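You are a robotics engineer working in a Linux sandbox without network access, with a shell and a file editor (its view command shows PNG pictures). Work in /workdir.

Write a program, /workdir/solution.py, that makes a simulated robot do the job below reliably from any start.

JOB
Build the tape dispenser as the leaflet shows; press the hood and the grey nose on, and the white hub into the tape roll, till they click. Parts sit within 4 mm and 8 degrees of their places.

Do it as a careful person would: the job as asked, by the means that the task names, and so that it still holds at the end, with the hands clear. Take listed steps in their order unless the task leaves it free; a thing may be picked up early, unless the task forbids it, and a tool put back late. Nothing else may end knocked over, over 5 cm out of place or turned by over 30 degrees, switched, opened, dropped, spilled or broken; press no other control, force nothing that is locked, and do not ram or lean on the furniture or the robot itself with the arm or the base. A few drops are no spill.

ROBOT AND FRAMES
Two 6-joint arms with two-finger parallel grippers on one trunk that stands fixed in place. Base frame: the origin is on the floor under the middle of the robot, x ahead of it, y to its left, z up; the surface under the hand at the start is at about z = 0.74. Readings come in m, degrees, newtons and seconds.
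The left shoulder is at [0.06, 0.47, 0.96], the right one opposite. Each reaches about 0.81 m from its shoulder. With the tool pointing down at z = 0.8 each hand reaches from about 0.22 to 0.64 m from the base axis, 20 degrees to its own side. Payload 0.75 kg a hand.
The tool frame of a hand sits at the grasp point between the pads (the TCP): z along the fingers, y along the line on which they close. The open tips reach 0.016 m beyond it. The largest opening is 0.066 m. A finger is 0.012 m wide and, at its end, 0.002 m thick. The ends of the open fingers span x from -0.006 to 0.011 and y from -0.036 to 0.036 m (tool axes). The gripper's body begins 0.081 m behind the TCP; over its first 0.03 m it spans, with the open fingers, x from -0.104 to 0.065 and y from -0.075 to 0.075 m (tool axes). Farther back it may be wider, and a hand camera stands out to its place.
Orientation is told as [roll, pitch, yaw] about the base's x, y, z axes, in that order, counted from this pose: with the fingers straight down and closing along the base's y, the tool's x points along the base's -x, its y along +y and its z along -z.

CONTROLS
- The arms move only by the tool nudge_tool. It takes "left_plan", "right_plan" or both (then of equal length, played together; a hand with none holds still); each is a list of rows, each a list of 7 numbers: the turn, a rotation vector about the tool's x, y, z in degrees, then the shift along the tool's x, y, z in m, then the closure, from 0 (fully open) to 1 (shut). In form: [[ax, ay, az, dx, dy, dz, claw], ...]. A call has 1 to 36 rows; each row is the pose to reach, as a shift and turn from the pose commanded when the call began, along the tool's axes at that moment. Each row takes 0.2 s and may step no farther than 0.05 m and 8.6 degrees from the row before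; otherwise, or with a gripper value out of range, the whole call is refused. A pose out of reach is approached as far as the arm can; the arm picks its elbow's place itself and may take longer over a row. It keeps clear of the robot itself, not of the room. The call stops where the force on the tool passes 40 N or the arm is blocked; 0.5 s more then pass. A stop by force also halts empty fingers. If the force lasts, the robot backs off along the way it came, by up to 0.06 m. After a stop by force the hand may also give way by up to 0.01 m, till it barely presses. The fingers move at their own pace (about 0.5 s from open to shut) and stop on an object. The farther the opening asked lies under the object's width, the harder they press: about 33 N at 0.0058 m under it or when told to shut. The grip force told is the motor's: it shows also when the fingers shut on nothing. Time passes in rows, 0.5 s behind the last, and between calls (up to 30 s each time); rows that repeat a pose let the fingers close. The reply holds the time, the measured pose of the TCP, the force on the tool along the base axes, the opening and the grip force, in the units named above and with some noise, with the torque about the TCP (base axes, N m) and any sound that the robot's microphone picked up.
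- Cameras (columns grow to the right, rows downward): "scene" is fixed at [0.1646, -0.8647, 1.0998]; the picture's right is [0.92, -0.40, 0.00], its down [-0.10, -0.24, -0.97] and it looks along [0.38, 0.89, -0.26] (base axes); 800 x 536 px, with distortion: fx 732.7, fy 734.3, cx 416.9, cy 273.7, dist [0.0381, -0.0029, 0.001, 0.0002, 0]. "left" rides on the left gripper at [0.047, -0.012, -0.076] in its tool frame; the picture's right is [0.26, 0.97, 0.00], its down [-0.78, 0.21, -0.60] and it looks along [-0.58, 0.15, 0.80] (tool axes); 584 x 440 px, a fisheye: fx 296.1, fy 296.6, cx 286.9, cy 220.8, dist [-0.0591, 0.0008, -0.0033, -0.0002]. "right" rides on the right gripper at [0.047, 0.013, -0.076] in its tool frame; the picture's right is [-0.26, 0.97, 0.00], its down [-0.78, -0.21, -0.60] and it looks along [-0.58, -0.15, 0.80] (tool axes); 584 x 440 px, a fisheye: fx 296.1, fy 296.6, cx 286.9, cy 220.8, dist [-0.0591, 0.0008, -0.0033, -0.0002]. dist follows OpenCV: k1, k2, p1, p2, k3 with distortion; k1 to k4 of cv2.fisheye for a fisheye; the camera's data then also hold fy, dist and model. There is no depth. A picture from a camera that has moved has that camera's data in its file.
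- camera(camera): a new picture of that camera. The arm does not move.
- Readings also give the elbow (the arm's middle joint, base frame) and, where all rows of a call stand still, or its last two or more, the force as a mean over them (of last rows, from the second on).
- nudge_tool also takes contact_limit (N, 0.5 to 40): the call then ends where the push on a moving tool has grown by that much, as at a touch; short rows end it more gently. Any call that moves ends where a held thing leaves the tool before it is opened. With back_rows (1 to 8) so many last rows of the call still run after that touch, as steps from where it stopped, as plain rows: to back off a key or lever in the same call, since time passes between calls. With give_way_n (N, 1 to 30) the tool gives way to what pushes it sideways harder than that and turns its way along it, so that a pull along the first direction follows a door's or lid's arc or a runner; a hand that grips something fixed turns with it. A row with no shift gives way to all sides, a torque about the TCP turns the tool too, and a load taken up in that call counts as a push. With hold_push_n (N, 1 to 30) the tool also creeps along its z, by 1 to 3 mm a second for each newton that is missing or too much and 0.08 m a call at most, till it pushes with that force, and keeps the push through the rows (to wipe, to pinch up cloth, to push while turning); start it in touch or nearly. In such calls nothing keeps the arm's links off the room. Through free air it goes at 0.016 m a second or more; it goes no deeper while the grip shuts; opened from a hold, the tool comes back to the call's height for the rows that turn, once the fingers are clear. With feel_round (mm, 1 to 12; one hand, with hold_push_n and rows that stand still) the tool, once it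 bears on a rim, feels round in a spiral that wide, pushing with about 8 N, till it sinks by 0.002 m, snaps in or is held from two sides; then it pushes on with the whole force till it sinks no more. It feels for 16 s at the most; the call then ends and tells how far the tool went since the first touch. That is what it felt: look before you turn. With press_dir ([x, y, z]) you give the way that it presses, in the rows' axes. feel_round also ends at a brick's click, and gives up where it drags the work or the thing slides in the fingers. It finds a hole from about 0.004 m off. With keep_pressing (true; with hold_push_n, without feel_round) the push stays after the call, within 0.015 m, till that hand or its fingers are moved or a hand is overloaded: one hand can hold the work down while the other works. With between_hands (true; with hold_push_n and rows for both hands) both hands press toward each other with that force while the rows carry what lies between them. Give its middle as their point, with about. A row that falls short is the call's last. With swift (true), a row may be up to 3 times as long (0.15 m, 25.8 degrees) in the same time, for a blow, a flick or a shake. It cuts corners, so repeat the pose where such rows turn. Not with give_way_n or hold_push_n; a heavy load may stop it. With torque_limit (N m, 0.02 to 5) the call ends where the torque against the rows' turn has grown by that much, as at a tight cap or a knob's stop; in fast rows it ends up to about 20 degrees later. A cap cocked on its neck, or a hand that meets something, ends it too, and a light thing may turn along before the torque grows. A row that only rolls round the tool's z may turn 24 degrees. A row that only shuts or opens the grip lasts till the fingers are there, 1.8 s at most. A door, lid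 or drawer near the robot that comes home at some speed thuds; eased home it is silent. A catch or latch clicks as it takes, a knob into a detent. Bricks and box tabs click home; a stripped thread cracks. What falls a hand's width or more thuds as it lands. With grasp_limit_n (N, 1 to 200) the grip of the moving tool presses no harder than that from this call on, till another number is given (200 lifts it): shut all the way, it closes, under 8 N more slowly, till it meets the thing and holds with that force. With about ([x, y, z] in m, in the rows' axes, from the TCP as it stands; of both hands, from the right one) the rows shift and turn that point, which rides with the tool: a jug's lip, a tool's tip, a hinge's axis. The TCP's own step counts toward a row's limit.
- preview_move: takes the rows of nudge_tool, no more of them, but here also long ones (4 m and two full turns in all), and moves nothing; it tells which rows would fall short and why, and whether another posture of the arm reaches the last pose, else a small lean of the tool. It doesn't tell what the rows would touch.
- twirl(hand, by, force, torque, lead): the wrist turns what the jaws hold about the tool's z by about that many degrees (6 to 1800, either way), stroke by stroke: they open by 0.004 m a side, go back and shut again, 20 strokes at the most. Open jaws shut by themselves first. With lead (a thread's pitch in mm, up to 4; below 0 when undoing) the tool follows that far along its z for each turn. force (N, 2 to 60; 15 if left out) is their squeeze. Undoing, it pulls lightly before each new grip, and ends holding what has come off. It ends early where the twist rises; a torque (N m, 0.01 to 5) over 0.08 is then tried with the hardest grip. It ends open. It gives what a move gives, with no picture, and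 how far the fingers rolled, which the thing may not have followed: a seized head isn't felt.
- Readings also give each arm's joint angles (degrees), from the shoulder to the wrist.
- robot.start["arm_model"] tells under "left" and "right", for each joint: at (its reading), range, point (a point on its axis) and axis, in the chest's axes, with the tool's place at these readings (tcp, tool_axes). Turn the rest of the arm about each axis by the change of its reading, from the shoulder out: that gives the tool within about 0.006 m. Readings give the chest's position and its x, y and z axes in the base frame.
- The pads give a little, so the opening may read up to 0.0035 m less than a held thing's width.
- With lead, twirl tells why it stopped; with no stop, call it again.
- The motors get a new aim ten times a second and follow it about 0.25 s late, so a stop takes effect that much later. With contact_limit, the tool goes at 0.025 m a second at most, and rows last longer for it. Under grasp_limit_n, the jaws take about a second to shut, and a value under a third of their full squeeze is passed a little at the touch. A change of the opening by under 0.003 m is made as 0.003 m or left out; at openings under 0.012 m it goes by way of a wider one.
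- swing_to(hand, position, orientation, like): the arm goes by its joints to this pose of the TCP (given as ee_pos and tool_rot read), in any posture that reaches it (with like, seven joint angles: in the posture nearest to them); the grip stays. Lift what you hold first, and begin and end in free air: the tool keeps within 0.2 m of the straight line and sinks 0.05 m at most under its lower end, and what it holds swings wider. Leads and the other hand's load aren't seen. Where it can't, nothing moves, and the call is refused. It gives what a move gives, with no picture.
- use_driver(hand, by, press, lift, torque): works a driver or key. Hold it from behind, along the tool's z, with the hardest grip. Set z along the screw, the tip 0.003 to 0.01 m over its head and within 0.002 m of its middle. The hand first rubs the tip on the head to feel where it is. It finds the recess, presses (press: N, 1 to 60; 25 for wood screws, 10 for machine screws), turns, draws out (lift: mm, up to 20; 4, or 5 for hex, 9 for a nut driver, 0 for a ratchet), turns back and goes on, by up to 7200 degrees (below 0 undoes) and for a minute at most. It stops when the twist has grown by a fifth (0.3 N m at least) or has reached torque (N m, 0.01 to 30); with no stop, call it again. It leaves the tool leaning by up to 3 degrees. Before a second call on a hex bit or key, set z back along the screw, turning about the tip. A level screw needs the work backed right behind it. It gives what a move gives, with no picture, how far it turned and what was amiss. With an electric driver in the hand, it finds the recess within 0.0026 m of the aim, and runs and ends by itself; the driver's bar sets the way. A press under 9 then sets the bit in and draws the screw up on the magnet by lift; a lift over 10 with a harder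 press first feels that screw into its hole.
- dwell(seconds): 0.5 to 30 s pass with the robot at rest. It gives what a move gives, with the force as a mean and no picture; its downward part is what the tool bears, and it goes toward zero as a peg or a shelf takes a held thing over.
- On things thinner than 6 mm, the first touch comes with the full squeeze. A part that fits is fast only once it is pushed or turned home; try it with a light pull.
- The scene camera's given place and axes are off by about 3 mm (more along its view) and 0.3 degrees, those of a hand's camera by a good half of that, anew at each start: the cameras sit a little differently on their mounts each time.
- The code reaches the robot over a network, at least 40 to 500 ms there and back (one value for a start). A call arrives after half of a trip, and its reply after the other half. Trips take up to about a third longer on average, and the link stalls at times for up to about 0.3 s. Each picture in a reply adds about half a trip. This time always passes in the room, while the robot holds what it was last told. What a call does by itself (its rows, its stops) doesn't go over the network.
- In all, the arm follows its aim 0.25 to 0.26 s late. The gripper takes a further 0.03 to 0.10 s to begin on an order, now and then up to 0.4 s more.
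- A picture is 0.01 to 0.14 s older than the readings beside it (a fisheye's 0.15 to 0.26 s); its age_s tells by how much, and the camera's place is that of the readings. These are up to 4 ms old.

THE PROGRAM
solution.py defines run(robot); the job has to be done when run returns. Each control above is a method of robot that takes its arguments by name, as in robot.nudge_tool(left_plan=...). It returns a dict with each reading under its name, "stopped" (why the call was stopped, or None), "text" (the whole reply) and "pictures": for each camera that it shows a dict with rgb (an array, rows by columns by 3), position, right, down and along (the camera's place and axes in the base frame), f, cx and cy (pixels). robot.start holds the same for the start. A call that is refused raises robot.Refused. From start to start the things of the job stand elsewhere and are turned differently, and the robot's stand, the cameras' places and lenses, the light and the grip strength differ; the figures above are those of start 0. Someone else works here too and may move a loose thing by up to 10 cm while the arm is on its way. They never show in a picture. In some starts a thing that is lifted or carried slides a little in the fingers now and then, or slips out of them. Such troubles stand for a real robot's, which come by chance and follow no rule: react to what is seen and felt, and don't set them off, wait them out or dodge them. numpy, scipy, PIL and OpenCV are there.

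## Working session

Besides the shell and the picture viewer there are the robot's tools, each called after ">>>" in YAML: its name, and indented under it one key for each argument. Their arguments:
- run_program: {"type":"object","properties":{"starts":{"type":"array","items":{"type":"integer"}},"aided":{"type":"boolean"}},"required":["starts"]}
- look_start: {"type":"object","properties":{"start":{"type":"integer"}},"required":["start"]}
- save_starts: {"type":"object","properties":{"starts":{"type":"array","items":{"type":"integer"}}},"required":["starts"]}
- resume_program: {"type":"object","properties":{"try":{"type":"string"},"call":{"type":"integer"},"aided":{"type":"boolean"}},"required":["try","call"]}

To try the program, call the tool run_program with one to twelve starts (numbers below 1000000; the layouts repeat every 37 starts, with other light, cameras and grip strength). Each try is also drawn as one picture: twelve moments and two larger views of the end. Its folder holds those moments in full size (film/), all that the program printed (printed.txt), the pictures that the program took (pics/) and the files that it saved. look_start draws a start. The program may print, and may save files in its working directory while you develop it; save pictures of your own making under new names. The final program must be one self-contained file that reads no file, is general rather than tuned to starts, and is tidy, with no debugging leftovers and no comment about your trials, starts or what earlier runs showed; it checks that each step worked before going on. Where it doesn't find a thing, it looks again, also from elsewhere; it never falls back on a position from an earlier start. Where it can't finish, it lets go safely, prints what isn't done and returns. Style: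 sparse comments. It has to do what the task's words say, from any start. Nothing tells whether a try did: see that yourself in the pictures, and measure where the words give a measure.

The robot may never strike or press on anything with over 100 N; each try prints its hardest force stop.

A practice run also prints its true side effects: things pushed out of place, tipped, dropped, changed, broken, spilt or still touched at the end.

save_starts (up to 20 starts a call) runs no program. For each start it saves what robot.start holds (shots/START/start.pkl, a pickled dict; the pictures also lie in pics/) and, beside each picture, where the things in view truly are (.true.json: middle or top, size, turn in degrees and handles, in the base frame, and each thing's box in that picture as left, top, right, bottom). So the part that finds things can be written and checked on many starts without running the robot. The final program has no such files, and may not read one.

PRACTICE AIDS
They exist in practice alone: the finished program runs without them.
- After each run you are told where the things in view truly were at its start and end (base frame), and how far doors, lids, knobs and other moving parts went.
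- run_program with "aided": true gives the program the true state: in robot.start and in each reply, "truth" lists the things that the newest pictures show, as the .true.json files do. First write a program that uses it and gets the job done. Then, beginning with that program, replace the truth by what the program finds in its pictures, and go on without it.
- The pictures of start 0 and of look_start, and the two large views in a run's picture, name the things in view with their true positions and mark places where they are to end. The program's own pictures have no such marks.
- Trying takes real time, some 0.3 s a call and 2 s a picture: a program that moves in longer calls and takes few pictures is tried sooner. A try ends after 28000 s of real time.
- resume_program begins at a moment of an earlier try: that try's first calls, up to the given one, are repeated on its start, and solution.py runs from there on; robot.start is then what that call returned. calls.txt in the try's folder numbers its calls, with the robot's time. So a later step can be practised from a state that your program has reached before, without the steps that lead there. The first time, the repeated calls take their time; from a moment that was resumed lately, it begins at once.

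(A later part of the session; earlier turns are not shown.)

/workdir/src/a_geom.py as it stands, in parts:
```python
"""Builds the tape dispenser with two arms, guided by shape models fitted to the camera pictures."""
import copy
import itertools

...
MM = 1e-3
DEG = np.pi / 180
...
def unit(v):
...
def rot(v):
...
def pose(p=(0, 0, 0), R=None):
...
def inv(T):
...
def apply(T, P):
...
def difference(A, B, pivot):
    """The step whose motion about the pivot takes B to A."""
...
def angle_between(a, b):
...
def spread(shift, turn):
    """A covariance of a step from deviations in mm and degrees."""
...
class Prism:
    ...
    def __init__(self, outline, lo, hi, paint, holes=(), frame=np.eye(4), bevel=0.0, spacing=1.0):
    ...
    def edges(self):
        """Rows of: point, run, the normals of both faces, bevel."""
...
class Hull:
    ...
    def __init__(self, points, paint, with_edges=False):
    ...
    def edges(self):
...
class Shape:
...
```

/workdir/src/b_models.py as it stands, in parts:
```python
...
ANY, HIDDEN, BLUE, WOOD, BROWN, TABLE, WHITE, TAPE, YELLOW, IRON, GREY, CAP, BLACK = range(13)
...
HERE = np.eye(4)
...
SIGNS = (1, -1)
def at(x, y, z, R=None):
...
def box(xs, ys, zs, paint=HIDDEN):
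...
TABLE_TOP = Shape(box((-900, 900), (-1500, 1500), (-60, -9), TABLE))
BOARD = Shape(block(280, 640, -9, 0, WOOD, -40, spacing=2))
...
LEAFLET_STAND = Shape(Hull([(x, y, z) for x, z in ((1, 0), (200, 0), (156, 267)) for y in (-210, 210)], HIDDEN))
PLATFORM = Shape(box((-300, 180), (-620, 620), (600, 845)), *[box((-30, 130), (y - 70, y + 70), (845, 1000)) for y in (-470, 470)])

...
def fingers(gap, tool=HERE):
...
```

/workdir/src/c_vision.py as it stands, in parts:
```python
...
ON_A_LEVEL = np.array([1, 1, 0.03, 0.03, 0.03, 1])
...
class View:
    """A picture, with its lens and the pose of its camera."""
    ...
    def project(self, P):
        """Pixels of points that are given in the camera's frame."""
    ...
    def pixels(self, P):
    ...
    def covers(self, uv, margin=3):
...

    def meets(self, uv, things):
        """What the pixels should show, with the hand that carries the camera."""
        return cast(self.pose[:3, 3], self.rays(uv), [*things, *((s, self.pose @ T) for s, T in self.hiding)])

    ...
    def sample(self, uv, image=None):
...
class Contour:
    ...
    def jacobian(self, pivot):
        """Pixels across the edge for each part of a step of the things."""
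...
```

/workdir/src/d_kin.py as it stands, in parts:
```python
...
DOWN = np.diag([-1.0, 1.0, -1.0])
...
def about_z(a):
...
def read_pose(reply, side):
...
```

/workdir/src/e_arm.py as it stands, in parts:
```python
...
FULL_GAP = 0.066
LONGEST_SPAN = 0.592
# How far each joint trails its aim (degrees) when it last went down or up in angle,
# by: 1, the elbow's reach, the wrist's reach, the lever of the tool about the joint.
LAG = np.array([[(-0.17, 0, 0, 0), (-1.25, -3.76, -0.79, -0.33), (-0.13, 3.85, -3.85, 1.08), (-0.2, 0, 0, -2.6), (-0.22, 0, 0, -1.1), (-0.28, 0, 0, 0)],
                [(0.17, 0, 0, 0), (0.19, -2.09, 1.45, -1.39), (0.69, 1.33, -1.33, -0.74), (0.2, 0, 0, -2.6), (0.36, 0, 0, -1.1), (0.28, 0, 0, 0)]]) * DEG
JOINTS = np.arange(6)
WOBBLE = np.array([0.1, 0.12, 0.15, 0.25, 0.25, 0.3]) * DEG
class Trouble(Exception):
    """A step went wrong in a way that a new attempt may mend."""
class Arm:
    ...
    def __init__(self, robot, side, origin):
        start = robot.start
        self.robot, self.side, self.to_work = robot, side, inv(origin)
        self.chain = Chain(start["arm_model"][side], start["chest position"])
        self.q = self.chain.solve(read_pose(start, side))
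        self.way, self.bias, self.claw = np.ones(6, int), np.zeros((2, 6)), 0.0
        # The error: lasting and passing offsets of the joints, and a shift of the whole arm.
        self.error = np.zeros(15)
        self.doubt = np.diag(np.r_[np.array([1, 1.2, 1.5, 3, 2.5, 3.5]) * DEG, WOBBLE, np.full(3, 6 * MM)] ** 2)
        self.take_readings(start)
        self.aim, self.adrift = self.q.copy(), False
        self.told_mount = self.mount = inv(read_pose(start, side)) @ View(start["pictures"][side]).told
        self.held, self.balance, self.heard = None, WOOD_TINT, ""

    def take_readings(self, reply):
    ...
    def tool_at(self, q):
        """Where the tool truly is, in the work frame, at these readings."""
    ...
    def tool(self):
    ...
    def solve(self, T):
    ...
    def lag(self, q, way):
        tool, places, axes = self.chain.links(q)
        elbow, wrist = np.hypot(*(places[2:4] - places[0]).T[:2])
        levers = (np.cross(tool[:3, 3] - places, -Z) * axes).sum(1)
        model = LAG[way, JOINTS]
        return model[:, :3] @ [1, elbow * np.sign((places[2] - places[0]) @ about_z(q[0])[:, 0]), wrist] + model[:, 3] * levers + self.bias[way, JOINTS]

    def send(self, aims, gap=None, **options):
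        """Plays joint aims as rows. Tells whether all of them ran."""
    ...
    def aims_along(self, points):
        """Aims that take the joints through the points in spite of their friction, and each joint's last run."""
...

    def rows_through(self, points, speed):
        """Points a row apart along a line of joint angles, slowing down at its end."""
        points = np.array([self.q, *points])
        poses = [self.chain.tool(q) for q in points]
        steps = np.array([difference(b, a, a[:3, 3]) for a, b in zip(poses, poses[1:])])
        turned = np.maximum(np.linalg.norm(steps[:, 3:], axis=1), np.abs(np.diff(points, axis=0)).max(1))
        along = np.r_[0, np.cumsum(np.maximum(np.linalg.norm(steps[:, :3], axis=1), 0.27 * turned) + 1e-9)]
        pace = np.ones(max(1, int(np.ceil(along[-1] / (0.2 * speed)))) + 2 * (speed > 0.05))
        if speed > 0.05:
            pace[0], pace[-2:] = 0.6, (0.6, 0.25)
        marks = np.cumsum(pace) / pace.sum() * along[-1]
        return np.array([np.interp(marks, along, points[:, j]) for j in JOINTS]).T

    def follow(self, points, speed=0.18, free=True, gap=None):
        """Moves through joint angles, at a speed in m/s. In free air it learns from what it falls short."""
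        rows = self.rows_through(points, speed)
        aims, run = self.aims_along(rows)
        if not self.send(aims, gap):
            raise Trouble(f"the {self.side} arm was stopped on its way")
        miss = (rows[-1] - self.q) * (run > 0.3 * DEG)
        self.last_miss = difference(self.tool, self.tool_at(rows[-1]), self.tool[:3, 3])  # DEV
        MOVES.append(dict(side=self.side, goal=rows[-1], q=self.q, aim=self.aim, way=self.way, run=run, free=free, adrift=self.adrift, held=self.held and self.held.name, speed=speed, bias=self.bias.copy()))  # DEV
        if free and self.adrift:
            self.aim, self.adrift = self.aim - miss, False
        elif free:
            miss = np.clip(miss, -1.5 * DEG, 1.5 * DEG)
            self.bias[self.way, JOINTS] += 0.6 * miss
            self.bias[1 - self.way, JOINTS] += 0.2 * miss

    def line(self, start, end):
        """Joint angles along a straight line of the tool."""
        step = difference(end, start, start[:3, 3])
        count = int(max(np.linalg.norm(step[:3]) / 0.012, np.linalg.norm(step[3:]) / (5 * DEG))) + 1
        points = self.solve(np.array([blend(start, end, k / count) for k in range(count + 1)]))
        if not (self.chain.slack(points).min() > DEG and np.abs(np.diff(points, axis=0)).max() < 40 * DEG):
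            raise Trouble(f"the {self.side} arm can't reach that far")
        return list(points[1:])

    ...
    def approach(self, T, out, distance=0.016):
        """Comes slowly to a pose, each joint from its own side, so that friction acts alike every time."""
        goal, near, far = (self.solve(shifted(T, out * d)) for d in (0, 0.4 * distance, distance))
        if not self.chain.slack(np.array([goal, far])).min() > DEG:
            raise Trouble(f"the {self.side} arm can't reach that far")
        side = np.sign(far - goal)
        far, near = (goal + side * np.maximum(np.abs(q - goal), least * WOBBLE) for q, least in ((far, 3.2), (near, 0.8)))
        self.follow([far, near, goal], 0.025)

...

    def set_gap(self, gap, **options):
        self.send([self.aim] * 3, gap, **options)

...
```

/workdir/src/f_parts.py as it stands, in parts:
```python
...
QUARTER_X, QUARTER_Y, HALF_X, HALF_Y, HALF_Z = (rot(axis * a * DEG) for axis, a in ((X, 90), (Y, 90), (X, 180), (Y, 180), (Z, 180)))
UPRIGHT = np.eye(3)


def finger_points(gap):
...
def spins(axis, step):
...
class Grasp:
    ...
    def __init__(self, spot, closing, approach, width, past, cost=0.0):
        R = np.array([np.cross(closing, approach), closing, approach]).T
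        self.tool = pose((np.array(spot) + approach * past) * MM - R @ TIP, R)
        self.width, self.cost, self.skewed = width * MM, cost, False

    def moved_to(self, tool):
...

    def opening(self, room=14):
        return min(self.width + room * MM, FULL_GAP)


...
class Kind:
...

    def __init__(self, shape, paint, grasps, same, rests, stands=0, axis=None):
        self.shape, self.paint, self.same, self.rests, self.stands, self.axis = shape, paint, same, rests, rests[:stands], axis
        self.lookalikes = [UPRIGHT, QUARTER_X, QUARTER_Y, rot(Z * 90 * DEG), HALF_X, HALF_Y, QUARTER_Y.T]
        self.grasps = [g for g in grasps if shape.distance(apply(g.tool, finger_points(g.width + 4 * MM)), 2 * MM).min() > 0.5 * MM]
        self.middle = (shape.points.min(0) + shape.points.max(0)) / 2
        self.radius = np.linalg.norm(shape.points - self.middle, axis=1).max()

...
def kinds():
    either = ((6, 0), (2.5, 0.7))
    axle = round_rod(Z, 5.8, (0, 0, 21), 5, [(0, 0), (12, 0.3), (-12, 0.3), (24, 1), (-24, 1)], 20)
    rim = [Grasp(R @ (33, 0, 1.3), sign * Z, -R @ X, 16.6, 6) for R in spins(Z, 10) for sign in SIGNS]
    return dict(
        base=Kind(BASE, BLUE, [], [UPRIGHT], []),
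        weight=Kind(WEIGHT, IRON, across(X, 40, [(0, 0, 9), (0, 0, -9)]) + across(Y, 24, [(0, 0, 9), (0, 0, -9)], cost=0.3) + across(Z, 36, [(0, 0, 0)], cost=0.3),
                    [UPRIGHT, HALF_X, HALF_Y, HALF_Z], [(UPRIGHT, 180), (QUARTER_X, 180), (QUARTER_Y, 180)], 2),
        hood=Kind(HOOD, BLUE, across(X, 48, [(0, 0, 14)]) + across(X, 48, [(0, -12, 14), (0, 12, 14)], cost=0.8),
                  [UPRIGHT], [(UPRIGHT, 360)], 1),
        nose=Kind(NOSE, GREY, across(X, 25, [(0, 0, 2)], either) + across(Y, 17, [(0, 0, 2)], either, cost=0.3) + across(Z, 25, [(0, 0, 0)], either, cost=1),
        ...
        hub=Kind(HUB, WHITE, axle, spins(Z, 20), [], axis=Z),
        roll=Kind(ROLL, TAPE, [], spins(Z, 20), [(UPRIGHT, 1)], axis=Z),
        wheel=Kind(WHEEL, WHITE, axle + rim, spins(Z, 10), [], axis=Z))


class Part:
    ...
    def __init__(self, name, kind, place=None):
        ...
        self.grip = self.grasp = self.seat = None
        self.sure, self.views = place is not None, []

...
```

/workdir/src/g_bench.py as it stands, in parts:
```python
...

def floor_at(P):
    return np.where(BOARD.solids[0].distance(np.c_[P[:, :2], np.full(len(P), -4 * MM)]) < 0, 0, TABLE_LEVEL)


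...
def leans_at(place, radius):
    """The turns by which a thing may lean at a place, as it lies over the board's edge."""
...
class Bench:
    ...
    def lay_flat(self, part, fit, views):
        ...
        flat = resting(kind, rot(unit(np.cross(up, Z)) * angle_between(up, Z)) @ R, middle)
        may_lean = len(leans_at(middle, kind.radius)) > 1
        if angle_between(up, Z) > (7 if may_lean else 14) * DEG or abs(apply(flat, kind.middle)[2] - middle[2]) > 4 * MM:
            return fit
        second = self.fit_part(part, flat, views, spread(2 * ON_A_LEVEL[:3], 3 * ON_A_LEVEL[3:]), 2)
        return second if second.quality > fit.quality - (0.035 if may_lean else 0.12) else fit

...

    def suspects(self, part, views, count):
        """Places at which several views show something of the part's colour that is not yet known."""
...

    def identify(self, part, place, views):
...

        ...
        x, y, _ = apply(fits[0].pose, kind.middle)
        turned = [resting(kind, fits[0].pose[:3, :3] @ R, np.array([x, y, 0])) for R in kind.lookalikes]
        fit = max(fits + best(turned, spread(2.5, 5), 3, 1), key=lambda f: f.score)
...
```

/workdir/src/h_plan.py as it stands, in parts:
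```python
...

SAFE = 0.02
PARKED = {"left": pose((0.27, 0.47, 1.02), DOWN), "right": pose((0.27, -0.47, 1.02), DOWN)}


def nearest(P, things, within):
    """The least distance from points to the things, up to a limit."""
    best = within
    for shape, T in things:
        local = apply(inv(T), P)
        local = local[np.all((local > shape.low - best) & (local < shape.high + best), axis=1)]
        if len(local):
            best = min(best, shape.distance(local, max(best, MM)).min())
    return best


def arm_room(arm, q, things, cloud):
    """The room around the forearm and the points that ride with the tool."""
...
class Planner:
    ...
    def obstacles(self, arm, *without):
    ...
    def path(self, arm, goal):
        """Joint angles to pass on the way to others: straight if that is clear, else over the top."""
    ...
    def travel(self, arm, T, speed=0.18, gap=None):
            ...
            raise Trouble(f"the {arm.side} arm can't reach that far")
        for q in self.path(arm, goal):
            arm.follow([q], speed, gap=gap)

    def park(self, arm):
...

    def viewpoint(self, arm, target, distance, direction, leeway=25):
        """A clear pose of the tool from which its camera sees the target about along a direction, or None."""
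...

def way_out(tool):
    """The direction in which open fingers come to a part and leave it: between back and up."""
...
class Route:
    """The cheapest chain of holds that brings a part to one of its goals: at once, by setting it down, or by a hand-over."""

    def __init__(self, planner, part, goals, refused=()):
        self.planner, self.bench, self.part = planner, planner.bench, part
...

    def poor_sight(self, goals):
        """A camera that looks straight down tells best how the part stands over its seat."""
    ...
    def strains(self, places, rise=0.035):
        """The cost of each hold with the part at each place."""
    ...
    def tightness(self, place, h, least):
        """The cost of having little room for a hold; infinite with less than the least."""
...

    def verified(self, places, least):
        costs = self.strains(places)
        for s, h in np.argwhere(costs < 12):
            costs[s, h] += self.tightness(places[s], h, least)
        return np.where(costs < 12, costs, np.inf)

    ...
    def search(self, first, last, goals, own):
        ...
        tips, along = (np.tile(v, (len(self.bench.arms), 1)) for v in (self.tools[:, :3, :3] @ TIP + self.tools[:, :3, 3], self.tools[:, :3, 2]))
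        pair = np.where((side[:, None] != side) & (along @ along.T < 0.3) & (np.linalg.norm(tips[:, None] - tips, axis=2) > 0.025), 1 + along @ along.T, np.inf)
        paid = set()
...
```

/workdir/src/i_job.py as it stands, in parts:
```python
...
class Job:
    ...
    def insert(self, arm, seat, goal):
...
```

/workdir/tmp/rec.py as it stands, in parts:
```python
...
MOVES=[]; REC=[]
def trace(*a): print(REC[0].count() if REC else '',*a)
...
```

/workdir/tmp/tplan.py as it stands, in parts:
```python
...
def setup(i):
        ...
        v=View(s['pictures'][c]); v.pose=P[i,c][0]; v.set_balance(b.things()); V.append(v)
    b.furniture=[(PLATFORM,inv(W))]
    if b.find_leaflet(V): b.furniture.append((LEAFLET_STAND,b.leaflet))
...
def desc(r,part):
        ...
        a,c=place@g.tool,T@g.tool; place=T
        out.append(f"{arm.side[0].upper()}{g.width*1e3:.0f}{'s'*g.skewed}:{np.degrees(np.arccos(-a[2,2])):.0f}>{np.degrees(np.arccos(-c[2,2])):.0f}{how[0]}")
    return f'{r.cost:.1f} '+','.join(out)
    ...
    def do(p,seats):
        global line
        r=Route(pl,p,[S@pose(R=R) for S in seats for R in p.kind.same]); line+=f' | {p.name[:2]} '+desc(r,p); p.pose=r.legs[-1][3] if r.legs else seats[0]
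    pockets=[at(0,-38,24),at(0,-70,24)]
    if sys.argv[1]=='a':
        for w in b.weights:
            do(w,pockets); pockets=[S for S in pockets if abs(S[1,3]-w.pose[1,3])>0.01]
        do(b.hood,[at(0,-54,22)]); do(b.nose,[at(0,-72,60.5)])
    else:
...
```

```bash
cd /workdir && python3 - <<'EOF'
f='/workdir/src/g_bench.py'; s=open(f).read()
s=s.replace('''        may_lean = len(leans_at(middle, kind.radius)) > 1
        if angle_between(up, Z) > (7 if may_lean else 14) * DEG or''','''        props = [thing for thing in self.things(part) if thing[0] not in (BOARD, TABLE_TOP)]
        may_lean = len(leans_at(middle, kind.radius)) > 1 or nearest(apply(fit.pose, part.shape.edges[:, :3]), props, 2 * MM) < 2 * MM
        if angle_between(up, Z) > (7 if may_lean else 16) * DEG or''')
s=s.replace('''spread(2 * ON_A_LEVEL[:3], 3 * ON_A_LEVEL[3:]), 2)
        return second if second.quality > fit.quality - (0.035 if may_lean else 0.12) else fit''','''spread((2, 2, 0.5), 3 * ON_A_LEVEL[3:]), 2)
        return second if second.quality > fit.quality - (0.035 if may_lean else 0.25) else fit''')
s=s.replace('''def floor_at(P):''','''def nearest(P, things, within):
    """The least distance from points to the things, up to a limit."""
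    best = within
    for shape, T in things:
        local = apply(inv(T), P)
        local = local[np.all((local > shape.low - best) & (local < shape.high + best), axis=1)]
        if len(local):
            best = min(best, shape.distance(local, max(best, MM)).min())
    return best


def floor_at(P):''')
s=s.replace('''    def suspects(self''','''    def sight(self, view, P):
        """How well a view shows each of some places on the table, from 0 to 1."""
        uv = view.pixels(P)
        distance, inside = np.linalg.norm(P - view.pose[:3, 3], axis=1), view.covers(uv, 20)
        inside[inside] = view.meets(uv[inside], self.things() + view.others)[0] > distance[inside] - 0.03
        return inside * view.sharpness(distance)

    def suspects(self''')
open(f,'w').write(s)

f='/workdir/src/c_vision.py'; s=open(f).read()
s=s.replace('''    def meets(self''','''    def sharpness(self, distance):
        return np.clip(self.focal[0] / distance / 500 - 1, 0, 1)

    def meets(self''')
open(f,'w').write(s)

f='/workdir/src/b_models.py'; s=open(f).read()
s=s.replace('''PLATFORM = ''','''NEIGHBOURS = Shape(*[box((30, 500), (sign * 430, sign * 900), (-9, 50)) for sign in SIGNS])
PLATFORM = ''')
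open(f,'w').write(s)

f='/workdir/src/e_arm.py'; s=open(f).read()
s=s.replace("LONGEST_SPAN = 0.592","LONGEST_SPAN = 0.596")
s=s.replace('''JOINTS = np.arange(6)''','''SAG = np.array([(0, -0.5, -0.1, -2, -1.7, 0), (0, -0.2, -0.1, -1.6, -1.2, 0)]) * DEG
STIFFNESS = np.array([45, 265, 227, 50, 37, 10])
JOINTS = np.arange(6)''').replace("the lever of the tool about the joint.\n","the lever of the tool about the joint. A load adds its sag per N m.\n")
s=s.replace('''        model = LAG[way, JOINTS]
        return model[:, :3] @ [1, elbow * np.sign((places[2] - places[0]) @ about_z(q[0])[:, 0]), wrist] + model[:, 3] * levers + self.bias[way, JOINTS]''','''        model, sag = LAG[way, JOINTS], SAG[way, JOINTS] * (self.held.kind.load if self.held else 0)
        elbow *= np.sign((places[2] - places[0]) @ about_z(q[0])[:, 0])
        return model[:, :3] @ [1, elbow, wrist] + (model[:, 3] + sag) * levers + self.bias[way, JOINTS]''')
a=s.index("    def rows_through"); b=s.index("    def line")
s=s[:a]+'''    def rows_through(self, points, speed):
        """Points a row apart along a line of joint angles, slowing down at its end."""
        points = np.array(points)
        poses = [self.chain.tool(q) for q in points]
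        steps = np.array([difference(b, a, a[:3, 3]) for a, b in zip(poses, poses[1:])])
        turned = np.maximum(np.linalg.norm(steps[:, 3:], axis=1), np.abs(np.diff(points, axis=0)).max(1))
        along = np.r_[0, np.cumsum(np.maximum(np.linalg.norm(steps[:, :3], axis=1), 0.27 * turned) + 1e-9)]
        pace = np.ones(max(1, int(np.ceil(along[-1] / (0.2 * speed)))) + 2 * (speed > 0.05))
        if speed > 0.05:
            pace[0], pace[-2:] = 0.6, (0.6, 0.25)
        marks = np.cumsum(pace) / pace.sum() * along[-1]
        return list(np.array([np.interp(marks, along, points[:, j]) for j in JOINTS]).T)

    def play(self, rows, free=True, gap=None):
        """Moves through joint angles a row apart. In free air it learns from what it falls short."""
        aims, run = self.aims_along(rows)
        if not self.send(aims, gap):
            raise Trouble(f"the {self.side} arm was stopped on its way")
        self.last_miss = difference(self.tool, self.tool_at(rows[-1]), self.tool[:3, 3])  # DEV
        MOVES.append(dict(side=self.side, goal=rows[-1], q=self.q, aim=self.aim, way=self.way, run=run, free=free, adrift=self.adrift, held=self.held and self.held.name, speed=0.025 if len(rows) > 1 and np.abs(rows[-1] - rows[-2]).max() > 0.8 * np.abs(rows[-2] - rows[-3 % len(rows)]).max() else 0.1, bias=self.bias.copy()))  # DEV
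        if free:
            miss = np.clip(rows[-1] - self.q, -1.5 * DEG, 1.5 * DEG) * (run > 0.25 * DEG)
            self.bias[self.way, JOINTS] += 0.55 * miss
            self.bias[1 - self.way, JOINTS] += 0.15 * miss

    def follow(self, points, speed=0.18, free=True, gap=None):
        self.play(self.rows_through([self.q, *points], speed), free, gap)

'''+s[b:]
a=s.index("        side = np.sign(far - goal)"); b=s.index("    def set_gap")
s=s[:a]+'''        side = np.where(far - goal > 1.2 * WOBBLE, 1, -1)
        far, near = (goal + side * np.maximum(np.abs(q - goal), least * WOBBLE) for q, least in ((far, 3.5), (near, 0.8)))
        self.play(self.rows_through([self.q, far], 0.04) + [far] + self.rows_through([far, near, goal], 0.025))

    def press(self, limit):
        """Presses straight down, harder and harder, till something clicks. Each joint takes its share, so that nothing is pushed aside."""
        rest, force = self.aim, 0.0
        bend = self.chain.jacobian(self.q)[2] / -STIFFNESS
        while not self.heard and self.force[2] < limit and force < 2.5 * limit:
            force += 3.5
            ran = self.send([rest + bend * force] * 2)
            trace('  press', force, self.force, (self.tool[:3, 3] * 1e3), self.heard)  # DEV
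            if not ran:
                return
        self.send([(self.aim + rest) / 2, rest])

    def feel_round(self, force, width):
        down = -self.tool[2, :3]
        self.send([self.aim] * 3, hold_push_n=force, press_dir=down.tolist(), feel_round=width)
        self.aim, self.adrift = self.q + self.lag(self.q, self.way), True

    def swing(self, q):
        """Goes through free air by the robot's own joint move, which also makes the aim known again."""
        T = self.chain.tool(q)
        angles = Rotation.from_matrix(T[:3, :3] @ DOWN).as_euler("xyz", degrees=True)
        like = np.insert(q * self.chain.signs / DEG, 2, 0)
        reply = self.robot.swing_to(hand=self.side, position=T[:3, 3].tolist(), orientation=angles.tolist(), like=like.tolist())
        self.way, self.q = np.where(np.abs(q - self.aim) > DEG, q > self.q, self.way).astype(int), q
        self.take_readings(reply)
        self.aim, self.adrift = q, bool(reply["stopped"])

    def anchor(self):
        """Makes the aim known again after a stop."""
        if self.adrift:
            with contextlib.suppress(self.robot.Refused):
                self.swing(self.aim)

'''+s[b:]
s=s.replace('''        self.told_mount = self.mount = inv(read_pose(start, side)) @ View(start["pictures"][side]).told''','''        self.lens = View(start["pictures"][side])
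        self.told_mount = self.mount = inv(read_pose(start, side)) @ self.lens.told''')
open(f,'w').write(s)
f='/workdir/src/a_geom.py'; s=open(f).read()
s=s.replace("import copy\n","import contextlib\nimport copy\n"); open(f,'w').write(s)

f='/workdir/src/f_parts.py'; s=open(f).read()
s=s.replace("rests, stands=0, axis=None):","rests, stands=0, axis=None, load=0.0):").replace("        self.lookalikes = [UPRIGHT, QUARTER_X, QUARTER_Y, rot(Z * 90 * DEG), HALF_X, HALF_Y, QUARTER_Y.T]\n","        self.load = load\n")
s=s.replace("UPRIGHT = np.eye(3)\n","UPRIGHT = np.eye(3)\nLOOKALIKES = [UPRIGHT, QUARTER_X, QUARTER_Y, QUARTER_Y.T, rot(Z * 90 * DEG), HALF_X, HALF_Y]\n")
s=s.replace("(QUARTER_Y, 180)], 2),\n        hood","(QUARTER_Y, 180)], 2, load=2.6),\n        hood").replace("spins(Z, 10), [], axis=Z))","spins(Z, 10), [], axis=Z, load=0.8))")
s=s.replace('''    def opening(self, room=14):''','''    def askew(self, axis, angle, shape):
        """The same grasp with the hand turned about an axis through the part, so that the pads meet it at an angle."""
        other = self.moved_to(pose(R=rot(axis * angle)) @ self.tool)
        other.width, other.least = np.ptp(shape.points @ other.tool[:3, 1]), self.width
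        other.cost, other.turn = self.cost + 2 + (angle / (12 * DEG)) ** 2, axis * angle
        return other

    def opening(self, room=14):''').replace("self.width, self.cost, self.skewed = width * MM, cost, False","self.width = self.least = width * MM\n        self.cost, self.turn = cost, None")
open(f,'w').write(s)
f='/workdir/src/g_bench.py'; s=open(f).read(); s=s.replace("kind.lookalikes","LOOKALIKES"); open(f,'w').write(s)

f='/workdir/src/h_plan.py'; s=open(f).read()
a=s.index("def nearest("); b=s.index("def arm_room"); s=s[:a]+s[b:]
s=s.replace('''        for q in self.path(arm, goal):
            arm.follow([q], speed, gap=gap)
''','''        arm.anchor()
        for q in self.path(arm, goal):
            arm.follow([q], speed, gap=gap)
''')
a=s.index("    def viewpoint("); b=s.index("def way_out")
s=s[:a]+'''    def first_clear(self, arm, tools, costs):
        things, cloud = self.obstacles(arm), self.cloud(arm)
        for k in np.argsort(costs)[:60]:
            if np.isfinite(costs[k]) and arm_room(arm, arm.solve(tools[k]), things, cloud) > 0.9 * SAFE:
                return k
        return None

    def viewpoint(self, arm, target, distance, direction):
        """A clear pose of the tool from which its camera sees the target about along a direction, or None."""
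        leans = [(0, 0)] + [(a, b) for a in (12, 24, 36, 48) for b in range(0, 360, 45)]
        direction, first = unit(direction), unit(np.cross(direction, Y + 0.01 * X))
        sights = [rot(rot(direction * bearing * DEG) @ first * lean * DEG) @ direction for lean, bearing in leans]
        tools = np.vstack([camera_poses(target - along * distance, along) for along in sights]) @ inv(arm.mount)
        costs = np.repeat([(lean / 25) ** 2 for lean, _ in leans], len(tools) // len(leans)) + arm.strain(tools)
        k = self.first_clear(arm, tools, costs + 0.3 * np.nan_to_num(np.abs(arm.solve(tools) - arm.q).sum(1)))
        return None if k is None else tools[k]

    def lookout(self, arm, places, wanted):
        """The clear pose of the tool that shows most of the wanted places on the table, and how much."""
        lens, shoulder = arm.lens, apply(arm.to_work, arm.chain.shoulder)
        eyes = np.array([(x, y, 250) for x in (-190, -120, -50, 20) for y in range(-360, 330, 70)]) * MM
        cameras = np.vstack([camera_poses(eye, unit(unit((eye - shoulder) * (1, 1, 0)) * 0.3 - Z)) for eye in eyes])
        strain = arm.strain(cameras @ inv(arm.mount))
        cameras, strain = cameras[strain < 2], strain[strain < 2]
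        lens.pose, lens.hiding = HERE, fingers(FULL_GAP, inv(arm.mount))
        grid = np.mgrid[:lens.size[1]:4, :lens.size[0]:4][::-1].transpose(1, 2, 0).astype(float)
        free = np.zeros(grid.shape[:2], np.float32)
        free[lens.covers(grid)] = lens.meets(grid[lens.covers(grid)], [])[2] == ANY
        seen_from = (places - cameras[:, None, :3, 3]) @ cameras[:, :3, :3]
        uv = lens.project(seen_from)
        shown = lens.sample(uv / 4, cv2.erode(free, np.ones((7, 7)))) * lens.covers(uv, 20) * lens.sharpness(np.linalg.norm(seen_from, axis=2))
        gains = shown @ wanted
        k = self.first_clear(arm, cameras @ inv(arm.mount), -gains / (1 + 0.1 * strain))
        return (None, 0.0) if k is None else (cameras[k] @ inv(arm.mount), gains[k])


def camera_poses(eye, along):
    """Poses of a hand's camera, all round its line of sight, which passes a little above the finger tips."""
    right = unit(np.cross(along, Y + 0.01 * X))
    camera = pose(eye, np.array([right, np.cross(along, right), along]).T)
    return np.array([camera @ pose(R=R @ rot(X * -8 * DEG)) for R in spins(Z, 20)])


'''+s[b:]
a=s.index("    def __init__(self, planner, part, goals, refused"); b=s.index("    def poor_sight")
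s=s[:a]+'''    def __init__(self, bench, part, goals, askew=False):
        self.bench, self.part, arms = bench, part, bench.arms
        self.checked, self.things = {}, bench.things(part) + bench.furniture
        self.cost, self.legs = np.inf, []
        holder = next((arm for arm in arms if arm.held is part), None)
        self.set_grasps(part.kind.grasps + ([part.grasp.moved_to(inv(part.grip))] if holder else self.turned_grasps() if askew else []))
        own = np.array([grasp.cost for _, grasp in self.holds])
        special = np.tile(np.arange(len(self.grasps)) >= len(part.kind.grasps), len(arms))
        if holder:
            first = np.where(special & [arm is holder for arm, _ in self.holds], 0.0, np.inf)
        else:
            first = self.verified(np.array([part.pose]), 2.5 * MM)[0] + own
            first += [4 * sum(arm is a and np.abs(grasp.tool - g.tool).max() < 0.3 for a, g in part.failed) for arm, grasp in self.holds]
        if np.isfinite(first.min()):
            square = np.array([grasp.turn is None for _, grasp in self.holds])
            last = self.verified(np.array(goals), 0.8 * MM, square) + np.tile(self.poor_sight(np.array(goals)), len(arms))
            if np.isfinite(last.min()):
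                self.search(first, last, goals, np.where(special, np.inf, own))

    def set_grasps(self, grasps):
        self.grasps, self.tools = grasps, np.array([grasp.tool for grasp in grasps])
        self.holds = [(arm, grasp) for arm in self.bench.arms for grasp in grasps]

    def turned_grasps(self):
        """Grasps that meet a part askew, for one that can't be reached squarely."""
        place, shape = self.part.pose, self.part.shape
        self.set_grasps([g.askew(place[2, :3], a * DEG, shape) for g in self.part.kind.grasps for a in (-33, -24, -16, -8, 8, 16, 24, 33)
                         if abs(place[2, :3] @ g.tool[:3, 1]) < 0.45 and place[2, :3] @ g.tool[:3, 2] < -0.3])
        able = (self.strains(np.array([place]))[0].reshape(len(self.bench.arms), -1) < HARDEST).any(0)
        return [g for g, ok in zip(self.grasps, able) if ok and shape.distance(apply(g.tool, finger_points(g.opening(8))), 2 * MM).min() > MM]

'''+s[b:]
s=s.replace('''    def verified(self, places, least):
        costs = self.strains(places)
        for s, h in np.argwhere(costs < 12):
            costs[s, h] += self.tightness(places[s], h, least)
        return np.where(costs < 12, costs, np.inf)''','''    def verified(self, places, least, allowed=True):
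        costs = np.where(allowed, self.strains(places), np.inf)
        for s, h in np.argwhere(costs < HARDEST):
            costs[s, h] += self.tightness(places[s], h, least)
        return np.where(costs < HARDEST, costs, np.inf)''')
s=s.replace("SAFE = 0.02\n","SAFE = 0.02\nHARDEST = 16\n")
s=s.replace('''        pair = np.where((side[:, None]''','''        pair = None if "air" not in costs else np.where((side[:, None]''')
open(f,'w').write(s)

f='/workdir/src/f_parts.py'; s=open(f).read()
s=s.replace("self.sure, self.views = place is not None, []","self.sure, self.failed = place is not None, []"); open(f,'w').write(s)

f='/workdir/tmp/tplan.py'; s=open(f).read()
s=s.replace("{'s'*g.skewed}","{'' if g.turn is None else 's%.0f'%np.degrees(np.linalg.norm(g.turn))}").replace("r=Route(pl,p,[S@pose(R=R) for S in seats for R in p.kind.same]);","G=[S@pose(R=R) for S in seats for R in p.kind.same]; r=Route(b,p,G); r=r if r.legs or p not in b.weights else Route(b,p,G,True);")
s=s.replace("b.furniture=[(PLATFORM,inv(W))]","b.furniture=[(PLATFORM,inv(W)),(NEIGHBOURS,HERE)]").replace("        for w in b.weights:\n","        for w in sorted(b.weights,key=lambda w:-min(np.linalg.norm(w.middle-apply(a.to_work,a.chain.shoulder)) for a in b.arms)):\n")
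s=s.replace("    if sys.argv[1]=='a':","    if sys.argv[1] in 'aw':").replace("        do(b.hood,[at(0,-54,22)]); do(b.nose,[at(0,-72,60.5)])","        if sys.argv[1]=='a': do(b.hood,[at(0,-54,22)]); do(b.nose,[at(0,-72,60.5)])")
open(f,'w').write(s)
EOF
cd tmp; (python3 tplan.py a $(seq 0 18) > a1.txt 2>&1 & python3 tplan.py a $(seq 19 36) > a2.txt 2>&1; wait); cat a1.txt a2.txt | sed 's/\[[^]]*\]//'
```

```text
0  | we inf  | we 1.0 R40:20>20s | ho 2.6 R48:20>20s | no 3.8 R25:40>50s 1s
1  | we 10.8 L45s16:40>40b,L40:30>30s | we 9.8 R24:45>60b,R40:40>40s | ho 5.9 R48:0>0b,R48:40>40s | no 7.0 R25:20>70s 5s
2  | we 1.3 R24:30>30s | we 1.4 R40:20>20s | ho 2.0 R48:20>20s | no 5.8 R25:40>50s 3s
3  | we 2.4 R40:30>30s | we 5.7 R40:30>60s | ho 1.2 R48:40>40s | no 7.5 L25:0>0b,R25:40>50s 3s
4  | we 1.7 R40:30>30s | we 0.6 L40:20>20s | ho 3.3 R48:20>20s | no 3.7 R25:40>50s 2s
5  | we 2.8 R24:30>30s | we 1.3 R40:20>20s | ho 0.7 R48:20>20s | no 7.5 R25:5>30b,R25:40>50s 4s
6  | we inf  | we 2.0 R40:30>30s | ho 4.6 R48:30>20s | no 7.3 R25:0>0b,R25:40>50s 3s
7  | we 3.3 R40:40>40s | we 2.6 R40:30>30s | ho 1.4 R48:30>30s | no 7.8 L25:10>10b,R25:40>50s 3s
8  | we 2.8 R40:40>40s | we 7.2 R24:37>50b,R40:20>20s | ho 0.7 R48:24>30s | no 4.8 R25:30>60s 2s
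9  | we 1.3 R24:30>30s | we 3.8 R40:30>30s | ho 2.4 R48:30>30s | no 6.0 R25:20>70s 2s
10  | we 1.0 R40:20>20s | we 0.5 R40:10>10s | ho 0.5 R48:10>10s | no 5.7 R25:20>70s 3s
11  | we 2.6 R40:40>40s | we 5.5 R40:0>0b,R40:50>40s | ho 1.3 R48:40>40s | no 7.3 L25:0>0b,R25:40>50s 4s
12  | we 6.9 R40:30>30b,R40:50>40s | we 0.9 R40:20>20s | ho 1.4 R48:10>10s | no 7.3 L25:0>0b,R25:40>50s 6s
13  | we 7.2 L24:40>40b,R40:20>20s | we 1.8 R40:28>40s | ho 0.8 R48:16>20s | no 10.9 L25:0>0b,R25:40>50s 3s
14  | we 3.5 L40:33>40s | we 3.1 R40:40>40s | ho 4.0 R48:37>30s | no 5.3 R25:20>70s 3s
15  | we 7.7 L24:30>50s | we 2.6 R40:20>20s | ho 4.2 R48:10>10b,R48:40>40s | no 6.0 R25:20>70s 5s
16  | we inf  | we inf  | ho 4.4 R48:40>40s | no 9.1 L25:10>10b,R25:40>50s 3s
17  | we 2.8 R40:40>40s | we 1.2 R40:20>20s | ho 1.0 R48:20>20s | no 7.7 R25:0>0b,R25:40>50s 5s
18  | we 13.7 R45s8:40>40b,R40:50>40s | we inf  | ho 5.2 R48:40>40s | no 6.4 R25:20>70s 3s
19  | we 1.9 R24:29>40s | we 3.6 R40:46>50s | ho 0.8 R48:20>20s | no 6.7 R25:36>80s 4s
20  | we 2.8 R24:40>40s | we 4.5 R24:20>20b,R40:30>30s | ho 2.6 R48:20>20s | no 4.2 R25:40>50s 2s
21  | we 6.2 L24:30>30b,R40:30>30s | we 6.4 R24:39>50b,R40:40>40s | ho 1.4 R48:30>30s | no 3.8 R25:40>50s 2s
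22  | we 7.5 R36:20>20b,R40:50>40s | we 4.7 R40:30>30s | ho 1.2 R48:40>40s | no 8.7 R25:0>0b,R25:40>50s 5s
23  | we inf  | we inf  | ho 11.1 R48:18>10b,L48:40>40s | no 11.2 R25:10>10b,R25:30>60s 3s
24  | we 9.0 L40:40>40b,R24:30>30s | we 9.2 R24:50>50b,R40:40>40s | ho 2.0 R48:40>40s | no 4.0 R25:40>50s 2s
25  | we 1.4 R24:22>40s | we 0.7 R40:20>20s | ho 1.8 R48:10>10s | no 2.3 R25:40>50s 2s
26  | we 16.4 L38s24:50>50b,R24:30>30s | we 15.8 R36s16:45>60b,R40:30>30s | ho 2.9 R48:30>30s | no inf  3s
27  | we 2.3 R40:30>30s | we 2.2 R40:40>40s | ho 4.2 R48:0>0b,R48:40>40s | no 7.3 L25:0>0b,R25:40>50s 4s
28  | we inf  | we 0.6 R40:20>20s | ho 0.8 R48:10>10s | no 7.7 R25:0>0b,R25:40>50s 4s
29  | we 10.6 R40:40>50b,R24:40>40s | we inf  | ho 4.4 R48:40>40s | no 4.8 R25:40>50s 2s
30  | we 4.6 L40:20>20b,R40:10>10s | we 0.5 R40:16>10s | ho 1.0 R48:0>0s | no 8.3 R25:0>0b,R25:40>50s 4s
31  | we 2.1 R40:40>40s | we 6.5 R40:20>20b,R40:40>50s | ho 0.6 R48:20>20s | no 4.3 R25:40>50s 3s
32  | we 8.8 R40:40>40b,L40:50>40s | we 4.7 L40:40>40s | ho 2.9 R48:29>40s | no 3.9 R25:40>50s 3s
33  | we 1.2 R40:20>20s | we 1.1 R40:20>20s | ho 0.8 R48:30>30s | no 7.4 R25:0>0b,R25:40>50s 4s
34  | we 2.2 R24:26>40s | we 0.4 R40:10>10s | ho 0.5 R48:10>10s | no 3.7 R25:40>50s 2s
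35  | we 6.9 R40:30>30b,R40:50>40s | we 1.3 R40:20>20s | ho 0.8 R48:29>20s | no 7.5 R25:0>0b,R25:40>50s 4s
36  | we 16.9 L46s24:50>50b,R24:30>30s | we 7.9 R40:51>60s | ho 1.7 R48:28>40s | no 8.4 R25:0>0b,R25:40>50s 4s
```

```bash
cd /workdir && ls && wc -l src/* && cat build.sh
```

```text
__pycache__
build.sh
pics
runs
shots
solution.py
src
start0
tmp
versions
  231 src/a_geom.py
   82 src/b_models.py
  301 src/c_vision.py
   70 src/d_kin.py
  228 src/e_arm.py
  131 src/f_parts.py
  252 src/g_bench.py
  268 src/h_plan.py
  346 src/i_job.py
 1909 total
#!/bin/bash
# build.sh [extra dev files appended]; without extras the lines marked "# DEV" are stripped
cd /workdir
if [ $# -eq 0 ]; then cat src/*.py | grep -v '# DEV$' > solution.py; else cat src/*.py "$@" > solution.py; fi
python3 -m py_compile solution.py && wc -l solution.py
```

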